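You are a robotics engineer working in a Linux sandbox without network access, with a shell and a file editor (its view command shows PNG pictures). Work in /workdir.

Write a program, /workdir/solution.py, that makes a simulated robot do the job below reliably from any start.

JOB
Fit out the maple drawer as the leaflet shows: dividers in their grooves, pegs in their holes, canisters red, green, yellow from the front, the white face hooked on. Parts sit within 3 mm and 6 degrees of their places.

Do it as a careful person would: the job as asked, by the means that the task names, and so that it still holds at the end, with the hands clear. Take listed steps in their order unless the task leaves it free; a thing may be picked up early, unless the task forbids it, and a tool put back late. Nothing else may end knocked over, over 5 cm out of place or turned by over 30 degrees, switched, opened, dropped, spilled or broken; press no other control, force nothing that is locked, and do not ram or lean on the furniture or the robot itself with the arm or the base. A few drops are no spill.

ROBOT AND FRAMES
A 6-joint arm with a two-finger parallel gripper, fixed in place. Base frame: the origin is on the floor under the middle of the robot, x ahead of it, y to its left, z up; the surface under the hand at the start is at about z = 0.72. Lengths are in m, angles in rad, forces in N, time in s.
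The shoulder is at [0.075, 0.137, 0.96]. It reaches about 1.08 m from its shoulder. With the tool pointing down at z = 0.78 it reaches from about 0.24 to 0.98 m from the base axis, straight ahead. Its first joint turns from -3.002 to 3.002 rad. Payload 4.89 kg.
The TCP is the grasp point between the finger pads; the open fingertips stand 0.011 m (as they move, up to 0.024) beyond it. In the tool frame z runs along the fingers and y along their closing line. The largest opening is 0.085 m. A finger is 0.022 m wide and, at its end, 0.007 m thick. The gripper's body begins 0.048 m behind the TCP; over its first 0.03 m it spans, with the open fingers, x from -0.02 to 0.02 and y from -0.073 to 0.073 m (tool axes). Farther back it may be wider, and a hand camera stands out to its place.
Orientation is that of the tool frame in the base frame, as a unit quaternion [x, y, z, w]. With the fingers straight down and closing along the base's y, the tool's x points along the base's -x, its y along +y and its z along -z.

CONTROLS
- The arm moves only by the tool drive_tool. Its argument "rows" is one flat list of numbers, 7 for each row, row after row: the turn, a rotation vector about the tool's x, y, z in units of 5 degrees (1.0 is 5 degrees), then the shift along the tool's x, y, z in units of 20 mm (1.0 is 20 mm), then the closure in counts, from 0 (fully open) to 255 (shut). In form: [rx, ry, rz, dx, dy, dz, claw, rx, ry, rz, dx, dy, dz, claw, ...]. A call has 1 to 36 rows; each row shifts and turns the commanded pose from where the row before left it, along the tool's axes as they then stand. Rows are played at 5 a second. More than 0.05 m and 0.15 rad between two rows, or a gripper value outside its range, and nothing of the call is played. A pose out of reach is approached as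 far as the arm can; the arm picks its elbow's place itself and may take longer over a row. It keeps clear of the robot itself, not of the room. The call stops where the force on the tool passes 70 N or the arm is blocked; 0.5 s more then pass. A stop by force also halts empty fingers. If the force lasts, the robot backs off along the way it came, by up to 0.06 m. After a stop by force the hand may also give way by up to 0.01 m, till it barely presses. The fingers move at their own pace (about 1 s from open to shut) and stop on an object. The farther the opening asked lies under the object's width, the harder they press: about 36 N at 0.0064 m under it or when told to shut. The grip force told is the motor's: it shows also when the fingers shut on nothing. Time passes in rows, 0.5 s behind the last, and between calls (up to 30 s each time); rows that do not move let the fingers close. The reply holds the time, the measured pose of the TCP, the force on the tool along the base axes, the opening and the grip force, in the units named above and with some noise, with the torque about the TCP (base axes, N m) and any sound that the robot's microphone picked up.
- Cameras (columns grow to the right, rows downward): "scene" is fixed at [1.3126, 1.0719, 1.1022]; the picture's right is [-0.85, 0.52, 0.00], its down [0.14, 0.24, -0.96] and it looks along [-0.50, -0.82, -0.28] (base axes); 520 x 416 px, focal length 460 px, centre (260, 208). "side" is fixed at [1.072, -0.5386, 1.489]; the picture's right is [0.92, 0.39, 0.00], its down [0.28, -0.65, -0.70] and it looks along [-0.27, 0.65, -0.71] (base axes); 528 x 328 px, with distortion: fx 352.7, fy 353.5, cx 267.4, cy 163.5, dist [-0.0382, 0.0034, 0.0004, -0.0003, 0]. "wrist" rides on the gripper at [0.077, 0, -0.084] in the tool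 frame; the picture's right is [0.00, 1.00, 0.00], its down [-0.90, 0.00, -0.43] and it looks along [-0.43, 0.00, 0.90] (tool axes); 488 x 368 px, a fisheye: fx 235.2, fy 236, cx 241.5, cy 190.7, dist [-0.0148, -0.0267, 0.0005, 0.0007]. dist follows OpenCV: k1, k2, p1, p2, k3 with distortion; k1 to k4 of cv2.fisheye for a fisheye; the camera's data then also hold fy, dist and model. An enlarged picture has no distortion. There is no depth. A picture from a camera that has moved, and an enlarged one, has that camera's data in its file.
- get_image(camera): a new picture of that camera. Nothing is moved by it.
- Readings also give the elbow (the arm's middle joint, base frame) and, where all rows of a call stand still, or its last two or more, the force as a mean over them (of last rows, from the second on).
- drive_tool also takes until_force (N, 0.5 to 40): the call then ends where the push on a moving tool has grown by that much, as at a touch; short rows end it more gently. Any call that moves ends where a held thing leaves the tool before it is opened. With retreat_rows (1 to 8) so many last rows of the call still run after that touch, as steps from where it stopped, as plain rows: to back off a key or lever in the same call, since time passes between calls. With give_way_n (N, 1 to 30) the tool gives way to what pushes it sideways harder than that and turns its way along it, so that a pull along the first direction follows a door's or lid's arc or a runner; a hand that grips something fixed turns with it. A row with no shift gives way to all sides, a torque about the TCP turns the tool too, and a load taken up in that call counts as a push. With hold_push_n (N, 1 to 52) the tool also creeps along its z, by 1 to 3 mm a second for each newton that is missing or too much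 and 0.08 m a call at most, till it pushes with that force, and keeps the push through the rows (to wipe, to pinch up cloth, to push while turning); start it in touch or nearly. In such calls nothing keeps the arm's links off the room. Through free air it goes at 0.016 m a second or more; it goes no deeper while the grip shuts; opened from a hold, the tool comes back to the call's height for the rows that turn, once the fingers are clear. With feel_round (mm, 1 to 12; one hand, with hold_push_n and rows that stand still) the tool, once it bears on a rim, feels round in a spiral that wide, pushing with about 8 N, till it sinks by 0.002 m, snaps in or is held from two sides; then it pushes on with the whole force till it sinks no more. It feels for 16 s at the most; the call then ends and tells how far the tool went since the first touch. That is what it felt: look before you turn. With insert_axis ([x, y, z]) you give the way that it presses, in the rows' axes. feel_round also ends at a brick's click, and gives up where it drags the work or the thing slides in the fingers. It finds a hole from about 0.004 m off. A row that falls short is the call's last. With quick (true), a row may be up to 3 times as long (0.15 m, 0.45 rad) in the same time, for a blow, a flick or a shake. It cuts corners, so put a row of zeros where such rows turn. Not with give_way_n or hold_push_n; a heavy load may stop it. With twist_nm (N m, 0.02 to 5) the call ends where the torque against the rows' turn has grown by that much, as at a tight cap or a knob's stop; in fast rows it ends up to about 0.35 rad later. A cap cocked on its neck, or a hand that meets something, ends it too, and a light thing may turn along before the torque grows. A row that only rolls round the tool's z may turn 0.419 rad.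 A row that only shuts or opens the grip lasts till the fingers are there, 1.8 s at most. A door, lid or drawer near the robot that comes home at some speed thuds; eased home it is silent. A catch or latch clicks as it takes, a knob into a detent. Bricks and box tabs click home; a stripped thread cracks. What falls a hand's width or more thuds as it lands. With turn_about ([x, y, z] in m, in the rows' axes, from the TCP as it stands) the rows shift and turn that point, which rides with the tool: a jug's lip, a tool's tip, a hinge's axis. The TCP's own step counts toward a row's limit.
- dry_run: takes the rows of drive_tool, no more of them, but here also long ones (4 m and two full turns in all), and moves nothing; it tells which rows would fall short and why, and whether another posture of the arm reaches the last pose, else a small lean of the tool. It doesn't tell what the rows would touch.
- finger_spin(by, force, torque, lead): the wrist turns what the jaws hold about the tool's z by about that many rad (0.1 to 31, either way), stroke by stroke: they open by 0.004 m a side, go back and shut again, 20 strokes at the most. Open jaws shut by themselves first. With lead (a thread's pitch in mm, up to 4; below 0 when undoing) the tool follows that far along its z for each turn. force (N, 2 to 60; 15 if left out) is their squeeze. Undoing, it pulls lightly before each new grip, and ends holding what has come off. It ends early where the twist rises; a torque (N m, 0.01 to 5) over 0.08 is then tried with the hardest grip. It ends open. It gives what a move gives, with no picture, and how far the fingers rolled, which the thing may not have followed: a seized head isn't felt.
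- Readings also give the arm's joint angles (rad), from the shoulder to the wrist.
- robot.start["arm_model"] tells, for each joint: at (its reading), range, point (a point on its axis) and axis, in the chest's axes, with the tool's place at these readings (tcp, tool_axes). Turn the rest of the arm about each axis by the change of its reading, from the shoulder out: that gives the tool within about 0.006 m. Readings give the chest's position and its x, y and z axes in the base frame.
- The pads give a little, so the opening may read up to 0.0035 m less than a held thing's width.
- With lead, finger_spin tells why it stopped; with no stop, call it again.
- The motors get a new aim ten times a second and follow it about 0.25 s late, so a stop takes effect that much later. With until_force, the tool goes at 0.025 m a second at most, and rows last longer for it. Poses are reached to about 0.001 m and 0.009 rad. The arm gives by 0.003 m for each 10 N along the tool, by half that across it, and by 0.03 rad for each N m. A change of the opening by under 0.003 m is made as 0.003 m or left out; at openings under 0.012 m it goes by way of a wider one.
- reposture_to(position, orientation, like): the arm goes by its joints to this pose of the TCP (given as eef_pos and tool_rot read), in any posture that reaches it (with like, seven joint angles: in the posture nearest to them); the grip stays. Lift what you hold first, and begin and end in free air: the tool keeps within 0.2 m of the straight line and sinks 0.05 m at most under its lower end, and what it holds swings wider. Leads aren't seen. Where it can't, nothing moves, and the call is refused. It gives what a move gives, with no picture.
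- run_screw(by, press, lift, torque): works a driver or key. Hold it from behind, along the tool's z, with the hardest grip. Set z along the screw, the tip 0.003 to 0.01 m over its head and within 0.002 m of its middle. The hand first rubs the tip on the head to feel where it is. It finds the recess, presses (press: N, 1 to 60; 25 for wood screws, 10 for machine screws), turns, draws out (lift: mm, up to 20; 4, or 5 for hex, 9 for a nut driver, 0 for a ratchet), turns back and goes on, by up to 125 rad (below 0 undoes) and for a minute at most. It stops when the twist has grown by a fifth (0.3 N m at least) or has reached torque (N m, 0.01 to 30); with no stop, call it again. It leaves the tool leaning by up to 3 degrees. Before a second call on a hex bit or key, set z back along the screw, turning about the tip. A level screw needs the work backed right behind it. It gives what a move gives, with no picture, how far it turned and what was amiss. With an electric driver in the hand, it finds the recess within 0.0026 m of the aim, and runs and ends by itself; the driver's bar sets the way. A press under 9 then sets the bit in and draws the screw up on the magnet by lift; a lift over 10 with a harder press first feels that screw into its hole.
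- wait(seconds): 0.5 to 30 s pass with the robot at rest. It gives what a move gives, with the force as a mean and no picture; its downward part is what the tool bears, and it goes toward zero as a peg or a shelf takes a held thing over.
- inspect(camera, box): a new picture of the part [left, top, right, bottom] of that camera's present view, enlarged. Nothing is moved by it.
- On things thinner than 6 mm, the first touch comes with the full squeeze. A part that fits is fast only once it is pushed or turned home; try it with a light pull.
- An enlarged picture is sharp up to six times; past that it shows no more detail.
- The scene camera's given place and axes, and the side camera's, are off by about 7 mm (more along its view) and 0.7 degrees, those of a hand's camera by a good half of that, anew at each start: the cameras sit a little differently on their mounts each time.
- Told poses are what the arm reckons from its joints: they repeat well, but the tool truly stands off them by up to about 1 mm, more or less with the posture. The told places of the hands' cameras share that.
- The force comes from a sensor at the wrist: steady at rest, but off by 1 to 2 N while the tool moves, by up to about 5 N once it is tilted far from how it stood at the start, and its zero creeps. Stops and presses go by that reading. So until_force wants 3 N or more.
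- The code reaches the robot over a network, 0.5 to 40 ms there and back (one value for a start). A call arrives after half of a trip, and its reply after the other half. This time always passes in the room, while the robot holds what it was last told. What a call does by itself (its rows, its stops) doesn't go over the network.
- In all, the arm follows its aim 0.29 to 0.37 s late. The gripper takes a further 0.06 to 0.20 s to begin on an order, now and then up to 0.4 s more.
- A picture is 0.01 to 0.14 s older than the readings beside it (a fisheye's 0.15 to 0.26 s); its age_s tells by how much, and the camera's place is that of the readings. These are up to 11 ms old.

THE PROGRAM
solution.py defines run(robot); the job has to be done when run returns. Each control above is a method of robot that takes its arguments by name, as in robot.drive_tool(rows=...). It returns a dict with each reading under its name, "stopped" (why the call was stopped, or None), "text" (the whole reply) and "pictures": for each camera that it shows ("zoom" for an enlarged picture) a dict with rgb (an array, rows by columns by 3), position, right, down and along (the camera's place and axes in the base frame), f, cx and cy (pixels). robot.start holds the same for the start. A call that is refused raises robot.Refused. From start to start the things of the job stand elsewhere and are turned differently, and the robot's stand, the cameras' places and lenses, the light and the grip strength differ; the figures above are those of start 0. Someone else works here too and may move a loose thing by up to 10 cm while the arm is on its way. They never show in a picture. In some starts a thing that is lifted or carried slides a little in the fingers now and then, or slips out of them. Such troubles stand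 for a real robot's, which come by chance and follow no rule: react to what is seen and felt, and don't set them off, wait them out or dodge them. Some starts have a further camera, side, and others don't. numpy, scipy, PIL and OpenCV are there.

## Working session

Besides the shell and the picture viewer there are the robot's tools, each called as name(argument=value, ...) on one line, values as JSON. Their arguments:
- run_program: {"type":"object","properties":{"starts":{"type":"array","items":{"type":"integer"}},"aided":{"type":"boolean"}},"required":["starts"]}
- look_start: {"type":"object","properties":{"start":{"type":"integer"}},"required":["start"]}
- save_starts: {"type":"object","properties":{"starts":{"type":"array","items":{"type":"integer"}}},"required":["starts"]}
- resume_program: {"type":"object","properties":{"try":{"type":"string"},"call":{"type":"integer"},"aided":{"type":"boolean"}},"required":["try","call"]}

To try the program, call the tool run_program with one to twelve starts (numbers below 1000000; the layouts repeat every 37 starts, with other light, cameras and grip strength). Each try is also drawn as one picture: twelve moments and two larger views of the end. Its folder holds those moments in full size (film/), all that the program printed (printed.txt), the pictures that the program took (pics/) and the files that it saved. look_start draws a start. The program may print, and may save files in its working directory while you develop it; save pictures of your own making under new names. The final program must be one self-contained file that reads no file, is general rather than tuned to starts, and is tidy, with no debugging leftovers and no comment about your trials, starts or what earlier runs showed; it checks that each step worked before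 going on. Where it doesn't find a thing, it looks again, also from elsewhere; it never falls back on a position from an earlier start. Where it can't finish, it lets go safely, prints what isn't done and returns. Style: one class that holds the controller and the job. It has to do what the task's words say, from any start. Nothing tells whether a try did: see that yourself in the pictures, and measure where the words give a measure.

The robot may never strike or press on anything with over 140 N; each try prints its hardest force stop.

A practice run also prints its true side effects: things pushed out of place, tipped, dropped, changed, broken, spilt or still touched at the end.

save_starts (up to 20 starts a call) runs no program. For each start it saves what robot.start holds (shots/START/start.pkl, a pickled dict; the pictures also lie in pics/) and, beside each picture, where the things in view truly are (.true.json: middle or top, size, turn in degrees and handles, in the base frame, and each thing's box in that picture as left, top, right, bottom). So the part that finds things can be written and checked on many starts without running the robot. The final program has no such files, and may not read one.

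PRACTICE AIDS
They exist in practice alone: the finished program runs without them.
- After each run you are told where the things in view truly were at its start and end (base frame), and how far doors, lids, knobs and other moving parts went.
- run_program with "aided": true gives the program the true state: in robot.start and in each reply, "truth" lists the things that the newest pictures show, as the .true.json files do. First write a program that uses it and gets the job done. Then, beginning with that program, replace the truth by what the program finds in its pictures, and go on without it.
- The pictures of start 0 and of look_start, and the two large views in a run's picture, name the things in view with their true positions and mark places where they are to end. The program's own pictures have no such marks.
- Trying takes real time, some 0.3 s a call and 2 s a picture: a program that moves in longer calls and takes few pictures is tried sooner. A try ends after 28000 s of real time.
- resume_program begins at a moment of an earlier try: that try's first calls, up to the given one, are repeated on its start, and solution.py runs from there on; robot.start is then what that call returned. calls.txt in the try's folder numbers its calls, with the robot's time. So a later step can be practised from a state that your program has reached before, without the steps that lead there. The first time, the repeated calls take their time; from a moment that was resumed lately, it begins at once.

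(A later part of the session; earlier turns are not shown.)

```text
truly, at the end (base frame, m): long notched divider middle [0.866, -0.012, 0.75], turned 90.0 degrees; long plain divider middle [0.866, 0.054, 0.75], turned 90.0 degrees; long plain divider middle [0.866, 0.117, 0.75], turned 90.0 degrees; short notched divider middle [0.9, -0.012, 0.75], turned 180.0 degrees; short notched divider middle [0.832, -0.012, 0.75], turned 180.0 degrees; walnut cup peg middle [0.803, 0.203, 0.763], turned 70.0 degrees; walnut cup peg middle [0.866, 0.149, 0.763], turned 70.0 degrees; walnut cup peg middle [0.804, 0.149, 0.763], turned 70.0 degrees; walnut cup peg middle [0.928, 0.203, 0.763], turned 70.0 degrees; walnut cup peg middle [0.866, 0.203, 0.763], turned 70.0 degrees; walnut cup peg middle [0.928, 0.149, 0.763], turned 70.0 degrees; red canister middle [0.931, 0.086, 0.762], turned 90.0 degrees; green canister middle [0.867, 0.086, 0.762], turned 90.0 degrees; yellow canister middle [0.8, 0.085, 0.762], turned -90.0 degrees; white drawer face middle [0.991, 0.08, 0.768], turned 90.0 degrees
0.2] F [-0.72, 0.37, 1.42] T [-0.13, 0.04, 0.02] w84.9 
    scan white 321 [0.87, 0.67, 0.67] (521.08 -156.77 721.50|-2.59 0.00 0.00)
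    fit white [321] q0.85 (521.44 -153.86 721.79|-2.87 -0.05 -0.00) d (0.23 2.93 0.29|-0.29 -0.05 -0.00)
    fit white [321] q0.86 (521.66 -153.87 721.94|-2.88 -0.07 -0.01) d (0.22 0.00 0.15|-0.01 -0.03 -0.00)
    fit white [321] q0.61 (522.57 -127.69 721.63|-2.87 -0.04 -0.00) d (-1.09 1.52 0.14|0.03 -0.04 -0.00)
    fit white [321] q0.85 (521.58 -153.77 721.79|-2.89 -0.07 -0.00) d (0.32 3.91 0.16|-0.02 -0.03 -0.00)
    fit white [321] q0.60 (523.33 -111.91 721.62|-2.85 -0.03 -0.00) d (-1.37 -2.71 0.12|0.04 -0.03 -0.00)
    fit white [321] q0.85 (521.56 -153.77 721.78|-2.89 -0.06 -0.00) d (0.32 3.11 0.16|-0.03 -0.03 -0.00)
  leaflet (521.66 -153.87 721.94|-2.88 0.00 0.00) []
  #322 t474.5 16r [ 440.8 -150.  1028.4] F [0.28, -0.37, -2.29] T [0.12, -0.08, 0.03] w49.9 
  #323 t475.4 1r [ 449.1 -150.4 1013.6] F [0.1, 0.0, -2.2] T [0.01, -0.13, -0.01] w49.9 
  #324 t477.9 9r until_force=4 [ 470.8 -152.1  977.4] F [0.1, -0.2, -3.0] T [0.04, -0.19, -0.01] w49.9 
  #325 t479.8 1r [ 471.4 -151.4  976.8] F [-0.02, -0.31, -2.93] T [0.08, -0.19, -0.04] w2.8 
  #326 t486.2 28r [471.9 167.6 980.9] F [-2.8, -4.7, 10.0] T [0.12, -0.12, -0.18] w3.1 
  #327 t488.5 1r [471.7 167.9 980.8] F [-0.03, -0.61, -2.92] T [0.09, -0.24, 0.01] w49.3 
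  #328 t489.8 3r [ 442.5  170.2 1027. ] F [0.5, -1.0, -3.1] T [0.15, -0.16, 0.02] w49.3 
> search_leaflet t490
  #329 t493.7 16r [ 666.   136.7 1243.8] F [-0.89, 1.22, 2.47] T [-0.18, -0.08, 0.05] w85.3 
    scan white 330 [0.83, 0.66, 0.64] (525.32 159.72 725.06|-2.79 0.00 0.00)
    fit white [330] q1.00 (526.67 163.74 725.14|-2.90 0.03 0.01) d (1.15 4.08 0.08|-0.10 0.03 0.01)
    fit white [330] q1.00 (526.57 163.78 725.18|-2.91 0.06 0.01) d (-0.09 0.03 0.04|-0.01 0.03 0.01)
    fit white [330] q0.66 (528.85 208.78 725.01|-2.89 0.02 0.01) d (-0.17 -0.96 -0.05|-0.39 0.02 0.01)
    fit white [330] q0.98 (526.58 163.81 725.07|-2.91 0.05 0.01) d (0.00 -0.03 0.06|-0.01 0.03 0.01)
    fit white [330] q0.64 (525.92 150.96 724.96|-2.90 0.03 0.00) d (-0.64 -0.05 -0.10|-0.11 0.03 0.00)
    fit white [330] q0.98 (526.56 163.81 725.03|-2.91 0.05 0.01) d (-0.01 -2.13 0.07|-0.01 0.02 0.01)
  leaflet (526.57 163.78 725.18|-2.91 0.00 0.00) []
  #331 t495.6 4r [ 568.1  114.7 1344.6] F [0.3, 1.2, 0.7] T [-0.17, 0.01, 0.03] w85.3 
The drawer is fitted out.






























END t496 real 908 done xxxxxxxxxxxxxxx

start 4: the program ran to its end; ended at 520 s after 359 calls; force stops 0; side effects: none; picture: runs/019_start4/film.png
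truly, at the start (base frame, m): long notched divider middle [0.807, -0.09, 0.748], turned 79.0 degrees; long plain divider middle [0.815, -0.051, 0.748], turned 79.0 degrees; long plain divider middle [0.8, -0.13, 0.748], turned 79.0 degrees; short notched divider middle [0.785, -0.208, 0.748], turned 79.0 degrees; short notched divider middle [0.792, -0.169, 0.748], turned 79.0 degrees; walnut cup peg middle [0.643, -0.165, 0.759], turned 117.0 degrees; walnut cup peg middle [0.6, -0.187, 0.759], turned 117.0 degrees; walnut cup peg middle [0.618, -0.116, 0.759], turned 117.0 degrees; walnut cup peg middle [0.575, -0.138, 0.759], turned 117.0 degrees; walnut cup peg middle [0.593, -0.067, 0.759], turned 117.0 degrees; walnut cup peg middle [0.55, -0.089, 0.759], turned 117.0 degrees; red canister middle [0.767, 0.571, 0.754], turned 123.0 degrees; green canister middle [0.626, 0.599, 0.754], turned 101.0 degrees; yellow canister middle [0.898, 0.594, 0.754], turned 94.0 degrees; white drawer face middle [0.75, 0.457, 0.771], turned -170.0 degrees; leaflet middle [0.431, 0.24, 0.853], turned 86.0 degrees
truly, at the end (base frame, m): long notched divider middle [0.765, 0.087, 0.75], turned 90.0 degrees; long plain divider middle [0.765, 0.154, 0.75], turned 90.0 degrees; long plain divider middle [0.766, 0.216, 0.75], turned 90.0 degrees; short notched divider middle [0.8, 0.087, 0.75], turned 180.0 degrees; short notched divider middle [0.731, 0.087, 0.75], turned 180.0 degrees; walnut cup peg middle [0.703, 0.303, 0.763], turned 118.0 degrees; walnut cup peg middle [0.765, 0.249, 0.763], turned 117.0 degrees; walnut cup peg middle [0.704, 0.248, 0.763], turned 117.0 degrees; walnut cup peg middle [0.827, 0.303, 0.763], turned 117.0 degrees; walnut cup peg middle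 [0.766, 0.302, 0.763], turned 117.0 degrees; walnut cup peg middle [0.828, 0.249, 0.763], turned 117.0 degrees; red canister middle [0.832, 0.186, 0.762], turned 90.0 degrees; green canister middle [0.766, 0.186, 0.762], turned 90.0 degrees; yellow canister middle [0.702, 0.185, 0.762], turned 90.0 degrees; white drawer face middle [0.891, 0.179, 0.767], turned 90.0 degrees
.9 1241.1] F [-0.48, -2.13, 1.0] T [0.27, 0.05, -0.09] w85.1 
    scan white 349 [0.76, 0.65, 0.63] (419.81 73.67 721.77|-4.78 0.00 0.00)
    fit white [349] q0.91 (419.66 76.04 722.25|-4.60 -0.04 -0.00) d (-0.35 2.35 0.48|0.18 -0.04 -0.00)
    fit white [349] q0.94 (419.96 76.32 722.55|-4.61 -0.07 -0.00) d (0.28 0.30 0.30|-0.00 -0.02 -0.00)
    fit white [349] q0.56 (422.97 121.36 721.92|-4.65 -0.03 -0.00) d (-0.33 -3.59 0.15|-0.46 -0.03 -0.00)
    fit white [349] q0.90 (419.78 76.82 722.20|-4.61 -0.06 -0.00) d (0.43 0.34 0.27|0.04 -0.03 -0.00)
    fit white [349] q0.59 (422.03 109.72 721.92|-4.63 -0.03 -0.00) d (-0.45 2.28 0.15|-0.46 -0.03 -0.00)
    fit white [349] q0.91 (419.79 76.67 722.22|-4.61 -0.06 -0.00) d (0.44 4.37 0.30|0.02 -0.03 -0.00)
  leaflet (419.96 76.32 722.55|-4.61 0.00 0.00) []
  #350 t502.4 16r [ 339.2   82.3 1029.6] F [-1.05, 2.09, 0.5] T [-0.24, -0.05, -0.15] w49.9 
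  #351 t503.3 1r [ 347.9   81.7 1013.9] F [-1.3, 2.1, 0.6] T [-0.27, -0.14, -0.15] w49.9 
  #352 t505.8 9r until_force=4 [369.4  79.8 977.7] F [-1.1, 1.9, 0.8] T [-0.23, -0.1, -0.14] w49.9 
  #353 t507.4 1r [369.3  79.8 977.5] F [-1.19, 1.86, 0.89] T [-0.21, -0.01, -0.18] w2.9 
  #354 t511.5 17r [380.2 241.  976.9] F [0.1, 1.4, 1.2] T [-0.31, -0.06, -0.18] w2.9 
  #355 t513.0 1r [380.  241.  976.1] F [-0.58, 1.71, 0.93] T [-0.19, -0.07, -0.13] w50.4 
  #356 t514.2 3r [ 349.3  242.2 1027.7] F [-0.5, 1.5, 0.3] T [-0.16, -0.06, -0.14] w50.4 
> search_leaflet t514
  #357 t518.1 16r [ 650.9  222.1 1240.8] F [-1.04, -2.04, 1.74] T [0.34, 0.04, -0.11] w85.1 
    scan white 358 [0.8, 0.63, 0.61] (431.56 236.02 720.89|-4.27 0.00 0.00)
    fit white [358] q0.80 (431.42 239.58 721.11|-4.24 -0.03 -0.00) d (-0.41 3.54 0.22|0.02 -0.03 -0.00)
    fit white [358] q0.80 (431.67 239.53 721.28|-4.25 -0.06 -0.00) d (0.25 -0.03 0.17|-0.01 -0.03 -0.00)
    fit white [358] q0.59 (433.53 271.12 720.99|-4.27 -0.02 -0.00) d (-0.70 2.56 0.10|-0.61 -0.02 -0.00)
    fit white [358] q0.80 (431.52 239.63 721.15|-4.25 -0.05 -0.00) d (0.35 5.95 0.16|0.03 -0.03 -0.00)
    fit white [358] q0.53 (435.98 303.70 721.00|-4.30 -0.02 -0.00) d (-0.51 -1.10 0.11|-0.92 -0.02 -0.00)
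    fit white [358] q0.80 (431.53 239.63 721.16|-4.25 -0.05 -0.00) d (0.36 3.28 0.16|0.05 -0.03 -0.00)
  leaflet (431.67 239.53 721.28|-4.25 0.00 0.00) []
  #359 t520.1 4r [ 557.7  187.  1340.3] F [0.8, -1.5, 0.5] T [0.21, 0.09, -0.05] w85.1 
The drawer is fitted out.






























END t520 real 976 done xxxxxxxxxxxxxxx

start 5: the program ran to its end; ended at 429 s after 306 calls; force stops 0; side effects: none; picture: runs/019_start5/film.png
truly, at the start (base frame, m): long notched divider middle [0.818, -0.219, 0.748], turned 106.0 degrees; long plain divider middle [0.807, -0.18, 0.748], turned 106.0 degrees; long plain divider middle [0.829, -0.257, 0.748], turned 106.0 degrees; short notched divider middle [0.851, -0.334, 0.748], turned 106.0 degrees; short notched divider middle [0.84, -0.296, 0.748], turned 106.0 degrees; walnut cup peg middle [0.669, -0.301, 0.759], turned 96.0 degrees; walnut cup peg middle [0.622, -0.306, 0.759], turned 96.0 degrees; walnut cup peg middle [0.664, -0.246, 0.759], turned 96.0 degrees; walnut cup peg middle [0.616, -0.251, 0.759], turned 96.0 degrees; walnut cup peg middle [0.659, -0.192, 0.759], turned 96.0 degrees; walnut cup peg middle [0.611, -0.196, 0.759], turned 96.0 degrees; red canister middle [0.768, 0.434, 0.754], turned 88.0 degrees; green canister middle [0.637, 0.474, 0.754], turned 150.0 degrees; yellow canister middle [0.897, 0.454, 0.754], turned 151.0 degrees; white drawer face middle [0.728, 0.343, 0.771], turned 174.0 degrees; white tube bulb middle [0.645, -0.56, 0.775], turned 90.0 degrees
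truly, at the end (base frame, m): long notched divider middle [0.765, -0.012, 0.75], turned 90.0 degrees; long plain divider middle [0.766, 0.054, 0.75], turned 90.0 degrees; long plain divider middle [0.765, 0.116, 0.75], turned 90.0 degrees; short notched divider middle [0.8, -0.011, 0.75], turned 180.0 degrees; short notched divider middle [0.732, -0.012, 0.75], turned 180.0 degrees; walnut cup peg middle [0.703, 0.203, 0.763], turned 96.0 degrees; walnut cup peg middle [0.766, 0.149, 0.763], turned 96.0 degrees; walnut cup peg middle [0.703, 0.148, 0.763], turned 97.0 degrees; walnut cup peg middle [0.827, 0.203, 0.763], turned 95.0 degrees; walnut cup peg middle [0.765, 0.204, 0.763], turned 96.0 degrees; walnut cup peg middle [0.828, 0.15, 0.763], turned 95.0 degrees; red canister middle [0.833, 0.086, 0.762], turned 90.0 degrees; green canister middle [0.766, 0.085, 0.762], turned 90.0 degrees; yellow canister middle [0.699, 0.085, 0.762], turned 90.0 degrees; white drawer face middle [0.891, 0.08, 0.768], turned 90.0 degrees; maple drawer box middle [0.765, 0.08, 0.759], turned 90.0 degrees
4.79 80.56 718.76|-0.02 0.01 -0.00) True held (798.49 81.45 808.96|-89.84 0.16 0.00)
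  #291 t412.4 5r [893.8  80.6 900.5] F [0.18, 0.29, -3.71] T [-0.03, -0.05, 0.0] w18.0 
> sight white face t412
    fit white [292] q0.88 (893.19 81.11 810.60|-89.85 0.16 0.07) d (-0.60 0.24 0.00|0.00 0.00 -0.00)
    fit white [292] q0.88 (893.19 81.10 810.61|-89.85 0.16 0.07) d (0.00 0.00 0.00|0.00 0.00 -0.00)
    fit maple [293] q1.00 (764.45 80.48 718.76|-0.05 0.01 -0.00) d (-0.35 -0.09 -0.00|-0.03 -0.00 0.00)
  grasp (0.09 -0.44 90.54|-0.00 -0.00 0.00) drawer (764.45 80.48 718.76|-0.05 0.01 -0.00) None held (893.16 81.20 810.51|-89.85 0.16 0.06)
  TRUTH white drawer face [0.898, 0.08, 0.857] 90.0 0 [0.811, 0.902]
  #294 t414.1 4r [893.3  80.4 842. ] F [0.24, -0.13, -4.32] T [0.02, 0.0, 0.0] w18.0 
> sight white face t414
    fit white [295] q0.93 (892.58 80.36 751.60|-89.85 0.17 0.05) d (0.37 -0.04 0.00|0.00 0.00 -0.00)
    fit white [295] q0.92 (892.58 80.37 751.60|-89.85 0.17 0.05) d (-0.01 -0.00 0.00|-0.00 0.00 -0.00)
    fit maple [296] q0.97 (764.16 80.19 718.76|-0.09 0.01 -0.00) d (-0.29 -0.29 0.00|-0.04 0.00 -0.00)
  grasp (-0.28 -0.39 90.53|-0.00 -0.00 0.00) drawer (764.16 80.19 718.76|-0.09 0.01 -0.00) None held (892.58 80.38 751.59|-89.85 0.17 0.05)
  TRUTH white drawer face [0.898, 0.08, 0.798] 90.0 0 [0.753, 0.844]
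  #297 t416.1 6r [886.   79.9 839.5] F [2.24, -0.06, -4.39] T [0.07, -0.12, 0.07] w18.0 
  #298 t417.7 5r [886.   80.2 827.3] F [2.61, 0.12, -3.24] T [-0.06, -0.14, 0.1] w18.0 
  #299 t419.2 4r until_force=14 [886.2  80.4 822. ] F [2.72, 0.29, -2.95] T [0.03, -0.15, 0.06] w18.0 
> let_go white face t419
  #300 t420.2 1r [885.3  79.6 822.1] F [0.38, -0.11, -0.48] T [0.04, -0.01, 0.0] w27.6 
  #301 t421.6 4r [884.8  80.  856.6] F [-0.49, 0.1, 0.05] T [0.02, -0.08, -0.01] w27.6 
> is_seated white face t422
> settle_face t422
  #302 t422.9 3r [886.2  80.2 858.7] F [-0.18, 0.21, -0.29] T [-0.02, -0.05, 0.0] w0.0 
  #303 t426.3 14r hold_push_n=8 [886.3  80.1 836.1] F [-1.36, -0.03, 4.26] T [0.07, 0.04, -0.01] w0.0 
  #304 t427.6 3r [885.2  80.2 858.1] F [-0.16, 0.14, 0.1] T [0.0, 0.0, -0.01] w0.0 
> shows_in_place white face t428
    fit white [305] q1.00 (885.92 80.26 721.59|-89.98 0.01 -0.01) d (-0.25 0.47 0.35|0.11 0.02 -0.01)
  = True q1.00 (-0.25 0.47 0.35|0.11 0.02 -0.01)
  #306 t428.9 3r [885.5  80.1 958.3] F [0.0, -0.2, -0.1] T [0.02, 0.0, 0.0] w0.0 
The drawer is fitted out.






























END t429 real 858 done xxxxxxxxxxxxxxx

start 6: the program ran to its end; ended at 496 s after 343 calls; force stops 0; side effects: none; picture: runs/019_start6/film.png
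truly, at the start (base frame, m): long notched divider middle [0.863, -0.187, 0.748], turned 82.0 degrees; long plain divider middle [0.868, -0.147, 0.748], turned 82.0 degrees; long plain divider middle [0.857, -0.226, 0.748], turned 82.0 degrees; short notched divider middle [0.847, -0.306, 0.748], turned 82.0 degrees; short notched divider middle [0.852, -0.266, 0.748], turned 82.0 degrees; walnut cup peg middle [0.705, -0.246, 0.759], turned 92.0 degrees; walnut cup peg middle [0.657, -0.248, 0.759], turned 92.0 degrees; walnut cup peg middle [0.703, -0.191, 0.759], turned 92.0 degrees; walnut cup peg middle [0.655, -0.193, 0.759], turned 92.0 degrees; walnut cup peg middle [0.701, -0.136, 0.759], turned 92.0 degrees; walnut cup peg middle [0.653, -0.138, 0.759], turned 92.0 degrees; red canister middle [0.821, 0.475, 0.754], turned 113.0 degrees; green canister middle [0.642, 0.423, 0.754], turned -41.0 degrees; yellow canister middle [0.963, 0.402, 0.754], turned 68.0 degrees; white drawer face middle [0.78, 0.309, 0.771], turned 179.0 degrees; leaflet middle [0.476, 0.045, 0.853], turned 88.0 degrees
truly, at the end (base frame, m): long notched divider middle [0.815, -0.012, 0.75], turned 90.0 degrees; long plain divider middle [0.815, 0.053, 0.75], turned 90.0 degrees; long plain divider middle [0.815, 0.117, 0.75], turned 90.0 degrees; short notched divider middle [0.849, -0.012, 0.75], turned 180.0 degrees; short notched divider middle [0.781, -0.012, 0.75], turned 180.0 degrees; walnut cup peg middle [0.754, 0.203, 0.763], turned 92.0 degrees; walnut cup peg middle [0.816, 0.149, 0.763], turned 92.0 degrees; walnut cup peg middle [0.754, 0.15, 0.763], turned 92.0 degrees; walnut cup peg middle [0.878, 0.202, 0.763], turned 92.0 degrees; walnut cup peg middle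 [0.816, 0.203, 0.763], turned 92.0 degrees; walnut cup peg middle [0.877, 0.149, 0.763], turned 92.0 degrees; red canister middle [0.882, 0.086, 0.762], turned 90.0 degrees; green canister middle [0.816, 0.085, 0.762], turned -90.0 degrees; yellow canister middle [0.75, 0.086, 0.762], turned 90.0 degrees; white drawer face middle [0.94, 0.079, 0.768], turned 90.0 degrees; maple drawer box middle [0.815, 0.08, 0.759], turned 90.0 degrees
te face t447
  #319 t448.3 1r [935.8  78.3 822.8] F [-0.24, 0.25, -1.09] T [-0.05, -0.02, 0.03] w27.7 
  #320 t449.8 4r [935.5  78.5 856.5] F [-0.52, 0.09, -0.26] T [-0.01, -0.09, 0.02] w27.7 
> is_seated white face t450
> settle_face t450
  #321 t451.0 3r [934.9  78.8 858.6] F [-0.21, 0.32, -0.25] T [0.0, -0.05, 0.02] w0.0 
  #322 t454.4 14r hold_push_n=8 [935.1  79.2 841.7] F [-1.49, 0.22, 4.99] T [0.0, 0.05, 0.03] w0.0 
  #323 t455.7 3r [935.4  79.2 858.1] F [-0.34, 0.12, -0.18] T [-0.04, -0.04, 0.01] w0.0 
  #324 t456.9 1r [935.4  79.2 858.1] F [-0.19, 0.17, -0.36] T [-0.03, -0.05, 0.02] w32.0 
  #325 t458.9 7r [935.2  79.2 823.2] F [-0.18, 0.19, -0.1] T [-0.03, -0.05, 0.03] w32.0 
  #326 t460.4 1r [935.7  79.2 823.5] F [1.02, 0.13, 0.15] T [0.0, -0.02, 0.03] w17.9 
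  #327 t465.0 20r [935.7  79.4 823.4] F [0.5, 1.98, 11.98] T [-0.05, 0.18, 0.04] w17.9 
  #328 t466.5 1r [935.7  79.5 823.4] F [-0.07, 0.01, 0.14] T [0.01, -0.03, 0.02] w32.4 
  #329 t467.9 4r [935.   78.9 858.4] F [-0.48, 0.45, -0.36] T [-0.1, -0.03, 0.02] w32.4 
  #330 t469.8 3r [935.   78.9 858.4] F [-0.3, 0.57, -0.58] T [-0.08, -0.04, 0.01] w0.0 
  #331 t473.2 14r hold_push_n=8 [935.   78.6 841.6] F [-1.78, 0.23, 5.03] T [-0.01, 0.02, 0.03] w0.0 
  #332 t474.4 3r [935.   78.7 858.9] F [-0.39, 0.39, -0.48] T [-0.04, -0.04, 0.02] w0.0 
  #333 t475.9 1r [935.   78.7 858.9] F [-0.27, 0.32, -0.65] T [-0.04, -0.05, 0.03] w32.0 
  #334 t477.9 7r [935.   79.  822.7] F [-0.07, 0.2, 0.02] T [-0.01, -0.01, 0.03] w32.0 
  #335 t479.3 1r [935.7  78.9 822.7] F [1.71, 0.34, -0.06] T [-0.04, -0.04, 0.04] w17.9 
  #336 t485.0 25r [935.6  79.7 821.1] F [0.88, 2.06, 8.3] T [-0.01, 0.14, 0.03] w17.9 
  #337 t486.6 1r [935.7  79.8 821.2] F [0.15, 0.37, -0.01] T [-0.04, 0.02, 0.03] w32.4 
  #338 t488.1 4r [935.2  79.  858.7] F [-0.42, 0.41, -0.21] T [-0.06, -0.03, 0.02] w32.4 
  #339 t489.7 3r [935.2  79.  858.7] F [-0.3, 0.48, -0.43] T [-0.08, -0.06, 0.02] w0.0 
  #340 t493.1 14r hold_push_n=8 [935.4  79.2 835.5] F [-1.25, 0.17, 4.18] T [-0.04, 0.07, 0.02] w0.0 
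  #341 t494.4 3r [934.6  79.7 857.7] F [-0.42, 0.24, -0.08] T [-0.08, -0.02, 0.02] w0.0 
> shows_in_place white face t494
    fit white [342] q1.00 (935.69 78.54 721.63|-90.17 0.04 -0.02) d (0.87 0.79 0.39|0.09 0.02 -0.01)
  = True q1.00 (0.87 0.79 0.39|0.09 0.02 -0.01)
  #343 t495.7 3r [935.3  79.8 957.6] F [-0.5, 0.3, -0.4] T [-0.03, -0.08, 0.02] w0.0 
The drawer is fitted out.






























END t496 real 1034 done xxxxxxxxxxxxxxx

start 7: the program ran to its end; ended at 443 s after 301 calls; force stops 0; side effects: none; picture: runs/019_start7/film.png
truly, at the start (base frame, m): long notched divider middle [0.764, -0.145, 0.748], turned 69.0 degrees; long plain divider middle [0.778, -0.108, 0.748], turned 69.0 degrees; long plain divider middle [0.749, -0.183, 0.748], turned 69.0 degrees; short notched divider middle [0.721, -0.257, 0.748], turned 69.0 degrees; short notched divider middle [0.735, -0.22, 0.748], turned 69.0 degrees; walnut cup peg middle [0.572, -0.222, 0.759], turned 86.0 degrees; walnut cup peg middle [0.524, -0.218, 0.759], turned 86.0 degrees; walnut cup peg middle [0.576, -0.167, 0.759], turned 86.0 degrees; walnut cup peg middle [0.528, -0.164, 0.759], turned 86.0 degrees; walnut cup peg middle [0.58, -0.112, 0.759], turned 86.0 degrees; walnut cup peg middle [0.533, -0.109, 0.759], turned 86.0 degrees; red canister middle [0.713, 0.539, 0.754], turned 71.0 degrees; green canister middle [0.474, 0.507, 0.754], turned -66.0 degrees; yellow canister middle [0.825, 0.514, 0.754], turned 76.0 degrees; white drawer face middle [0.722, 0.377, 0.771], turned -167.0 degrees; white tube bulb middle [0.595, -0.51, 0.775], turned 90.0 degrees
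truly, at the end (base frame, m): long notched divider middle [0.716, 0.037, 0.75], turned 90.0 degrees; long plain divider middle [0.715, 0.103, 0.75], turned 90.0 degrees; long plain divider middle [0.715, 0.166, 0.75], turned 90.0 degrees; short notched divider middle [0.75, 0.037, 0.75], turned 180.0 degrees; short notched divider middle [0.681, 0.036, 0.75], turned 180.0 degrees; walnut cup peg middle [0.654, 0.252, 0.763], turned 79.0 degrees; walnut cup peg middle [0.715, 0.199, 0.763], turned 86.0 degrees; walnut cup peg middle [0.654, 0.199, 0.763], turned 82.0 degrees; walnut cup peg middle [0.777, 0.253, 0.763], turned 85.0 degrees; walnut cup peg middle [0.715, 0.253, 0.763], turned 86.0 degrees; walnut cup peg middle [0.777, 0.199, 0.763], turned 85.0 degrees; red canister middle [0.782, 0.135, 0.762], turned 90.0 degrees; green canister middle [0.716, 0.135, 0.762], turned -90.0 degrees; yellow canister middle [0.649, 0.135, 0.762], turned 90.0 degrees; white drawer face middle [0.841, 0.13, 0.767], turned 90.0 degrees; maple drawer box middle [0.715, 0.13, 0.759], turned 90.0 degrees
719.10|-0.54 -0.00 0.00) True held (749.70 129.26 809.30|-90.32 -0.00 0.16)
  #286 t425.8 5r [845.9 128.4 900.4] F [0.99, 0.02, -3.64] T [-0.04, 0.06, 0.0] w18.1 
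> sight white face t426
    fit white [287] q0.85 (846.67 129.54 810.05|-90.29 0.03 0.16) d (-0.48 0.14 0.00|-0.00 0.00 -0.00)
    fit white [287] q0.85 (846.67 129.54 810.06|-90.29 0.04 0.16) d (0.00 -0.00 0.00|-0.00 0.00 -0.00)
    fit maple [288] q0.88 (715.26 129.32 719.10|-0.07 -0.00 0.00) d (-0.62 -0.30 -0.00|0.46 -0.00 0.00)
  grasp (0.82 0.63 90.09|0.01 -0.00 0.00) drawer (715.26 129.32 719.10|-0.07 -0.00 0.00) None held (846.56 129.54 810.06|-90.29 0.04 0.15)
  TRUTH white drawer face [0.85, 0.129, 0.857] 90.0 0 [0.812, 0.902]
  #289 t427.5 4r [845.  128.2 841.9] F [0.56, 0.02, -3.79] T [-0.02, 0.07, 0.01] w18.1 
> sight white face t428
    fit white [290] q0.93 (845.54 129.36 751.66|-90.27 0.04 0.13) d (0.09 -0.09 0.00|-0.00 0.00 -0.00)
    fit white [290] q0.92 (845.52 129.38 751.66|-90.27 0.04 0.13) d (-0.02 -0.02 0.00|-0.00 0.00 -0.00)
    fit maple [291] q0.96 (715.27 129.15 719.10|-0.10 -0.00 0.00) d (0.01 -0.17 -0.00|-0.02 0.00 -0.00)
  grasp (0.75 0.73 90.08|0.01 -0.01 0.00) drawer (715.27 129.15 719.10|-0.10 -0.00 0.00) None held (845.50 129.38 751.66|-90.28 0.04 0.13)
  TRUTH white drawer face [0.849, 0.129, 0.798] 90.0 0 [0.753, 0.843]
  #292 t429.6 6r [837.3 128.3 838.9] F [0.54, -0.19, -3.95] T [0.01, 0.07, -0.01] w18.1 
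  #293 t431.3 5r [837.1 128.5 827.5] F [0.08, -0.23, -3.32] T [0.03, 0.1, 0.08] w18.1 
  #294 t432.6 3r until_force=14 [837.3 128.3 822.5] F [0.13, 0.19, -3.2] T [-0.04, 0.08, 0.06] w18.1 
> let_go white face t433
  #295 t433.7 1r [837.3 128.3 822.6] F [0.77, 0.07, -0.66] T [0.02, 0.17, 0.0] w27.5 
  #296 t435.2 4r [837.1 128.5 856.5] F [0.09, -0.32, -0.32] T [0.06, 0.01, 0.0] w27.5 
> is_seated white face t435
> settle_face t435
  #297 t436.6 3r [836.3 129.  859.5] F [0.74, -0.17, -0.22] T [0.02, 0.11, 0.0] w0.0 
  #298 t440.1 14r hold_push_n=8 [836.4 129.1 836.2] F [-0.37, -0.13, 4.32] T [0.02, 0.15, 0.0] w0.0 
  #299 t441.4 3r [836.5 128.9 859.5] F [-0.03, 0.08, -0.46] T [-0.04, -0.03, -0.01] w0.0 
> shows_in_place white face t441
    fit white [300] q1.00 (838.44 129.15 721.87|-90.01 0.01 -0.00) d (-0.21 1.87 0.27|0.08 0.01 -0.01)
  = True q1.00 (-0.21 1.87 0.27|0.08 0.01 -0.01)
  #301 t442.8 3r [836.8 129.1 958.8] F [0.4, -0.2, -0.5] T [0.04, 0.05, 0.0] w0.0 
The drawer is fitted out.






























END t443 real 831 done xxxxxxxxxxxxxxx

start 8: the program ran to its end; ended at 509 s after 339 calls; force stops 0; side effects: none; picture: runs/019_start8/film.png
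truly, at the start (base frame, m): long notched divider middle [0.82, -0.059, 0.748], turned 96.0 degrees; long plain divider middle [0.815, -0.019, 0.748], turned 96.0 degrees; long plain divider middle [0.824, -0.099, 0.748], turned 96.0 degrees; short notched divider middle [0.833, -0.178, 0.748], turned 96.0 degrees; short notched divider middle [0.828, -0.139, 0.748], turned 96.0 degrees; walnut cup peg middle [0.643, -0.194, 0.759], turned 74.0 degrees; walnut cup peg middle [0.596, -0.181, 0.759], turned 74.0 degrees; walnut cup peg middle [0.658, -0.141, 0.759], turned 74.0 degrees; walnut cup peg middle [0.612, -0.128, 0.759], turned 74.0 degrees; walnut cup peg middle [0.673, -0.088, 0.759], turned 74.0 degrees; walnut cup peg middle [0.627, -0.075, 0.759], turned 74.0 degrees; red canister middle [0.764, 0.604, 0.754], turned 78.0 degrees; green canister middle [0.541, 0.554, 0.754], turned 90.0 degrees; yellow canister middle [0.92, 0.581, 0.754], turned -154.0 degrees; white drawer face middle [0.732, 0.476, 0.771], turned 179.0 degrees; leaflet middle [0.464, 0.182, 0.853], turned 90.0 degrees
truly, at the end (base frame, m): long notched divider middle [0.765, 0.137, 0.75], turned 90.0 degrees; long plain divider middle [0.764, 0.203, 0.75], turned 90.0 degrees; long plain divider middle [0.765, 0.266, 0.75], turned 90.0 degrees; short notched divider middle [0.799, 0.136, 0.75], turned 180.0 degrees; short notched divider middle [0.73, 0.136, 0.75], turned 180.0 degrees; walnut cup peg middle [0.704, 0.352, 0.763], turned 74.0 degrees; walnut cup peg middle [0.765, 0.298, 0.763], turned 74.0 degrees; walnut cup peg middle [0.704, 0.298, 0.763], turned 74.0 degrees; walnut cup peg middle [0.827, 0.352, 0.763], turned 74.0 degrees; walnut cup peg middle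 [0.766, 0.352, 0.763], turned 73.0 degrees; walnut cup peg middle [0.828, 0.298, 0.763], turned 73.0 degrees; red canister middle [0.831, 0.235, 0.762], turned 90.0 degrees; green canister middle [0.766, 0.235, 0.762], turned 90.0 degrees; yellow canister middle [0.7, 0.235, 0.762], turned -90.0 degrees; white drawer face middle [0.891, 0.228, 0.768], turned 90.0 degrees
28 t484.7 15r [ 683.5 -101.3 1239.7] F [0.77, 0.83, -0.77] T [-0.11, 0.22, 0.07] w84.9 
    scan white 329 [0.93, 0.67, 0.66] (463.06 -94.96 721.50|-0.82 0.00 0.00)
    fit white [329] q0.92 (464.15 -98.60 721.81|-0.96 -0.01 -0.01) d (1.15 -3.62 0.31|-0.14 -0.01 -0.01)
    fit white [329] q0.88 (464.19 -98.19 721.93|-0.96 -0.01 -0.02) d (0.03 0.41 0.12|-0.00 0.00 -0.01)
    fit white [329] q0.61 (464.32 -64.80 721.48|-0.91 0.00 -0.01) d (-1.31 5.14 -0.02|-0.09 0.00 -0.01)
    fit white [329] q0.83 (463.90 -97.71 721.55|-0.94 0.00 -0.02) d (0.10 4.59 0.07|-0.03 0.00 -0.01)
    fit white [329] q0.58 (464.53 -52.22 721.49|-0.92 0.00 -0.01) d (-1.03 0.23 -0.02|-0.39 0.00 -0.01)
    fit white [329] q0.83 (463.88 -97.63 721.55|-0.94 0.00 -0.02) d (0.08 -0.42 0.06|-0.02 0.00 -0.01)
  leaflet (464.19 -98.19 721.93|-0.96 0.00 0.00) []
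  #330 t489.2 16r [ 382.7  -97.1 1029.4] F [-0.81, 0.82, 0.75] T [-0.02, 0.02, 0.02] w49.5 
  #331 t490.1 1r [ 392.2  -96.4 1014.4] F [-0.5, 0.7, 0.9] T [-0.06, 0.01, 0.0] w49.5 
  #332 t492.5 9r until_force=4 [413.2 -97.4 978.6] F [-0.4, 0.5, 1.2] T [-0.06, 0.07, 0.01] w49.5 
  #333 t494.3 1r [413.3 -97.4 977.9] F [-0.55, 0.74, 1.07] T [-0.06, 0.16, 0.05] w2.7 
  #334 t500.1 26r [414.3 183.7 978.1] F [-1.3, 1.6, 1.6] T [-0.32, 0.23, -0.1] w2.7 
  #335 t501.6 1r [414.5 183.7 977.4] F [-0.73, 0.46, 1.29] T [-0.06, 0.0, 0.05] w50.4 
  #336 t502.8 3r [ 382.9  184.3 1028.6] F [-0.7, 0.1, 1.0] T [0.0, 0.0, 0.04] w50.4 
> search_leaflet t503
  #337 t506.8 16r [ 667.   175.  1242.3] F [0.47, 1.23, -0.22] T [-0.13, 0.23, 0.08] w85.2 
    scan white 338 [0.85, 0.68, 0.64] (465.75 177.65 722.10|-0.93 0.00 0.00)
    fit white [338] q0.98 (467.35 182.86 722.40|-0.83 0.02 -0.00) d (1.52 5.24 0.30|0.10 0.02 -0.00)
    fit white [338] q0.97 (467.32 182.96 722.54|-0.83 0.04 -0.00) d (-0.03 0.10 0.15|-0.00 0.02 -0.00)
    fit white [338] q0.61 (467.37 204.03 722.04|-0.81 0.01 0.00) d (-0.85 -3.62 -0.06|-0.49 0.01 0.00)
    fit white [338] q0.96 (467.21 183.08 722.20|-0.84 0.03 -0.00) d (0.14 1.55 0.16|-0.02 0.01 -0.00)
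    fit white [338] q0.63 (466.93 172.51 722.03|-0.81 0.01 -0.00) d (-0.10 2.36 -0.07|0.11 0.01 -0.00)
    fit white [338] q0.96 (467.21 183.09 722.19|-0.84 0.03 -0.01) d (0.13 3.08 0.16|-0.03 0.01 -0.00)
  leaflet (467.32 182.96 722.54|-0.83 0.00 0.00) []
  #339 t508.8 4r [ 561.1  144.  1342.5] F [1.4, 1.4, -1.4] T [-0.17, 0.21, 0.08] w85.2 
The drawer is fitted out.






























END t509 real 932 done xxxxxxxxxxxxxxx

start 9: the program ran to its end; ended at 50 s after 34 calls; force stops 0; side effects: none; picture: runs/019_start9/film.png
truly, at the start (base frame, m): long notched divider middle [0.906, -0.011, 0.748], turned 86.0 degrees; long plain divider middle [0.909, 0.029, 0.748], turned 86.0 degrees; long plain divider middle [0.903, -0.051, 0.748], turned 86.0 degrees; short notched divider middle [0.898, -0.13, 0.748], turned 86.0 degrees; short notched divider middle [0.901, -0.091, 0.748], turned 86.0 degrees; walnut cup peg middle [0.715, -0.196, 0.759], turned 68.0 degrees; walnut cup peg middle [0.67, -0.178, 0.759], turned 68.0 degrees; walnut cup peg middle [0.735, -0.145, 0.759], turned 68.0 degrees; walnut cup peg middle [0.691, -0.127, 0.759], turned 68.0 degrees; walnut cup peg middle [0.756, -0.094, 0.759], turned 68.0 degrees; walnut cup peg middle [0.712, -0.076, 0.759], turned 68.0 degrees; red canister middle [0.812, 0.639, 0.754], turned 72.0 degrees; green canister middle [0.708, 0.622, 0.754], turned 78.0 degrees; yellow canister middle [0.917, 0.625, 0.754], turned -57.0 degrees; white drawer face middle [0.832, 0.476, 0.771], turned -168.0 degrees; leaflet middle [0.495, 0.181, 0.853], turned 82.0 degrees
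truly, at the end (base frame, m): long notched divider middle [0.815, 0.138, 0.75], turned 90.0 degrees; long plain divider middle [0.909, 0.029, 0.748], turned 86.0 degrees; long plain divider middle [0.903, -0.051, 0.748], turned 86.0 degrees; short notched divider middle [0.898, -0.13, 0.748], turned 86.0 degrees; short notched divider middle [0.901, -0.091, 0.748], turned 86.0 degrees; walnut cup peg middle [0.715, -0.196, 0.759], turned 68.0 degrees; walnut cup peg middle [0.67, -0.178, 0.759], turned 68.0 degrees; walnut cup peg middle [0.735, -0.145, 0.759], turned 68.0 degrees; walnut cup peg middle [0.691, -0.127, 0.759], turned 68.0 degrees; walnut cup peg middle [0.756, -0.094, 0.759], turned 68.0 degrees; walnut cup peg middle [0.712, -0.076, 0.759], turned 68.0 degrees; red canister middle [0.812, 0.639, 0.754], turned 72.0 degrees; green canister middle [0.708, 0.622, 0.754], turned 78.0 degrees; yellow canister middle [0.917, 0.625, 0.754], turned -57.0 degrees; white drawer face middle [0.832, 0.476, 0.771], turned -168.0 degrees; maple drawer box middle [0.815, 0.23, 0.759], turned 90.0 degrees
8, 0.3, -0.6] T [-0.05, 0.1, -0.01] w7.9 
  #23 t35.3 14r hold_push_n=13 [814.5  73.8 838.9] F [-2.24, 0.32, 9.53] T [-0.04, -0.08, -0.01] w7.9 
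  #24 t36.6 3r [814.5  73.8 852.5] F [0.18, 0.22, -0.7] T [-0.05, 0.04, -0.01] w7.9 
  grasp (0.15 0.00 41.83|0.00 -0.46 0.00) drawer (814.47 230.12 719.56|-0.05 0.01 -0.00) True held (814.19 73.72 810.67|-0.00 0.23 -0.11)
  #25 t38.1 4r [814.5 137.8 844.8] F [0.36, 0.22, -0.42] T [0.02, 0.02, -0.01] w7.9 
> sight long notched divider t38
    fit walnut [26] q0.76 (814.05 137.24 802.99|-0.03 0.24 -0.09) d (0.11 -0.55 0.01|0.00 0.00 0.00)
    fit walnut [26] q0.85 (814.05 137.24 802.99|-0.03 0.24 -0.09) d (-0.00 -0.00 0.01|0.00 0.00 -0.00)
    fit maple [27] q0.97 (814.49 230.02 719.56|0.02 0.01 -0.00) d (0.02 -0.10 0.00|0.07 0.00 -0.00)
  grasp (0.03 0.55 41.82|-0.00 -0.46 0.00) drawer (814.49 230.02 719.56|0.02 0.01 -0.00) None held (814.05 137.22 802.89|-0.03 0.24 -0.10)
  TRUTH long notched divider [0.815, 0.138, 0.827] 90.0 0 [0.804, 0.849]
  #28 t39.5 3r [814.5 137.7 844.6] F [0.28, -0.22, -0.35] T [0.01, 0.03, -0.01] w7.9 
  #29 t41.2 5r [814.5 137.6 836.7] F [0.21, 0.11, -0.3] T [-0.01, 0.03, 0.0] w7.9 
  #30 t45.1 16r until_force=14 [814.9 138.  768.4] F [-0.19, 0.22, 5.14] T [-0.04, 0.18, 0.01] w7.9 
> let_go long notched divider t45
  #31 t46.6 1r [814.8 138.  768.4] F [0.41, 0.35, 0.4] T [-0.06, 0.08, 0.01] w16.9 
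  #32 t48.2 5r [815.3 137.8 845.1] F [-0.06, 0.12, 0.06] T [-0.01, 0.02, -0.03] w16.9 
> is_seated long notched divider t48
> shows_in_place long notched divider t48
    fit walnut [33] q0.73 (814.65 137.37 727.41|0.05 -0.01 -0.00) d (0.13 0.00 -0.16|0.04 -0.02 0.00)
  = True q0.73 (0.13 0.00 -0.16|0.04 -0.02 0.00)
STATE 33
> fit_part first plain divider t48
> take first plain divider t48
first plain divider: there is no room to grip the first plain divider
> take first plain divider t48
first plain divider: there is no room to grip the first plain divider
> take first plain divider t48
first plain divider: there is no room to grip the first plain divider
> take first plain divider t48
first plain divider: there is no room to grip the first plain divider
  #34 t49.6 3r [814.9 137.9 944.8] F [0.0, 0.2, -0.1] T [-0.03, 0.0, -0.04] w16.9 
Not done: first plain divider, second plain divider, back short divider, front short divider, peg 1, peg 2, peg 3, peg 4, peg 5, peg 6, red canister, green canister, yellow canister, white face






























END t50 real 105 done x--------------

start 10: the program ran to its end; ended at 48 s after 34 calls; force stops 0; side effects: none; picture: runs/019_start10/film.png
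truly, at the start (base frame, m): long notched divider middle [0.939, -0.17, 0.748], turned 83.0 degrees; long plain divider middle [0.944, -0.131, 0.748], turned 83.0 degrees; long plain divider middle [0.934, -0.21, 0.748], turned 83.0 degrees; short notched divider middle [0.923, -0.289, 0.748], turned 83.0 degrees; short notched divider middle [0.928, -0.25, 0.748], turned 83.0 degrees; walnut cup peg middle [0.766, -0.263, 0.759], turned 79.0 degrees; walnut cup peg middle [0.719, -0.254, 0.759], turned 79.0 degrees; walnut cup peg middle [0.777, -0.21, 0.759], turned 79.0 degrees; walnut cup peg middle [0.73, -0.2, 0.759], turned 79.0 degrees; walnut cup peg middle [0.787, -0.156, 0.759], turned 79.0 degrees; walnut cup peg middle [0.74, -0.146, 0.759], turned 79.0 degrees; red canister middle [0.856, 0.496, 0.754], turned 96.0 degrees; green canister middle [0.688, 0.45, 0.754], turned 83.0 degrees; yellow canister middle [0.975, 0.441, 0.754], turned 175.0 degrees; white drawer face middle [0.841, 0.331, 0.771], turned -173.0 degrees; leaflet middle [0.564, -0.02, 0.853], turned 95.0 degrees
truly, at the end (base frame, m): long notched divider middle [0.866, -0.012, 0.75], turned 90.0 degrees; long plain divider middle [0.944, -0.131, 0.748], turned 83.0 degrees; long plain divider middle [0.934, -0.21, 0.748], turned 83.0 degrees; short notched divider middle [0.923, -0.289, 0.748], turned 83.0 degrees; short notched divider middle [0.928, -0.25, 0.748], turned 83.0 degrees; walnut cup peg middle [0.766, -0.263, 0.759], turned 79.0 degrees; walnut cup peg middle [0.719, -0.254, 0.759], turned 79.0 degrees; walnut cup peg middle [0.777, -0.21, 0.759], turned 79.0 degrees; walnut cup peg middle [0.73, -0.2, 0.759], turned 79.0 degrees; walnut cup peg middle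 [0.787, -0.156, 0.759], turned 79.0 degrees; walnut cup peg middle [0.74, -0.146, 0.759], turned 79.0 degrees; red canister middle [0.856, 0.496, 0.754], turned 96.0 degrees; green canister middle [0.688, 0.45, 0.754], turned 83.0 degrees; yellow canister middle [0.975, 0.441, 0.754], turned 175.0 degrees; white drawer face middle [0.841, 0.331, 0.771], turned -173.0 degrees; maple drawer box middle [0.865, 0.08, 0.759], turned 90.0 degrees
.0, -0.2, 0.2] T [0.03, 0.0, 0.02] w8.0 
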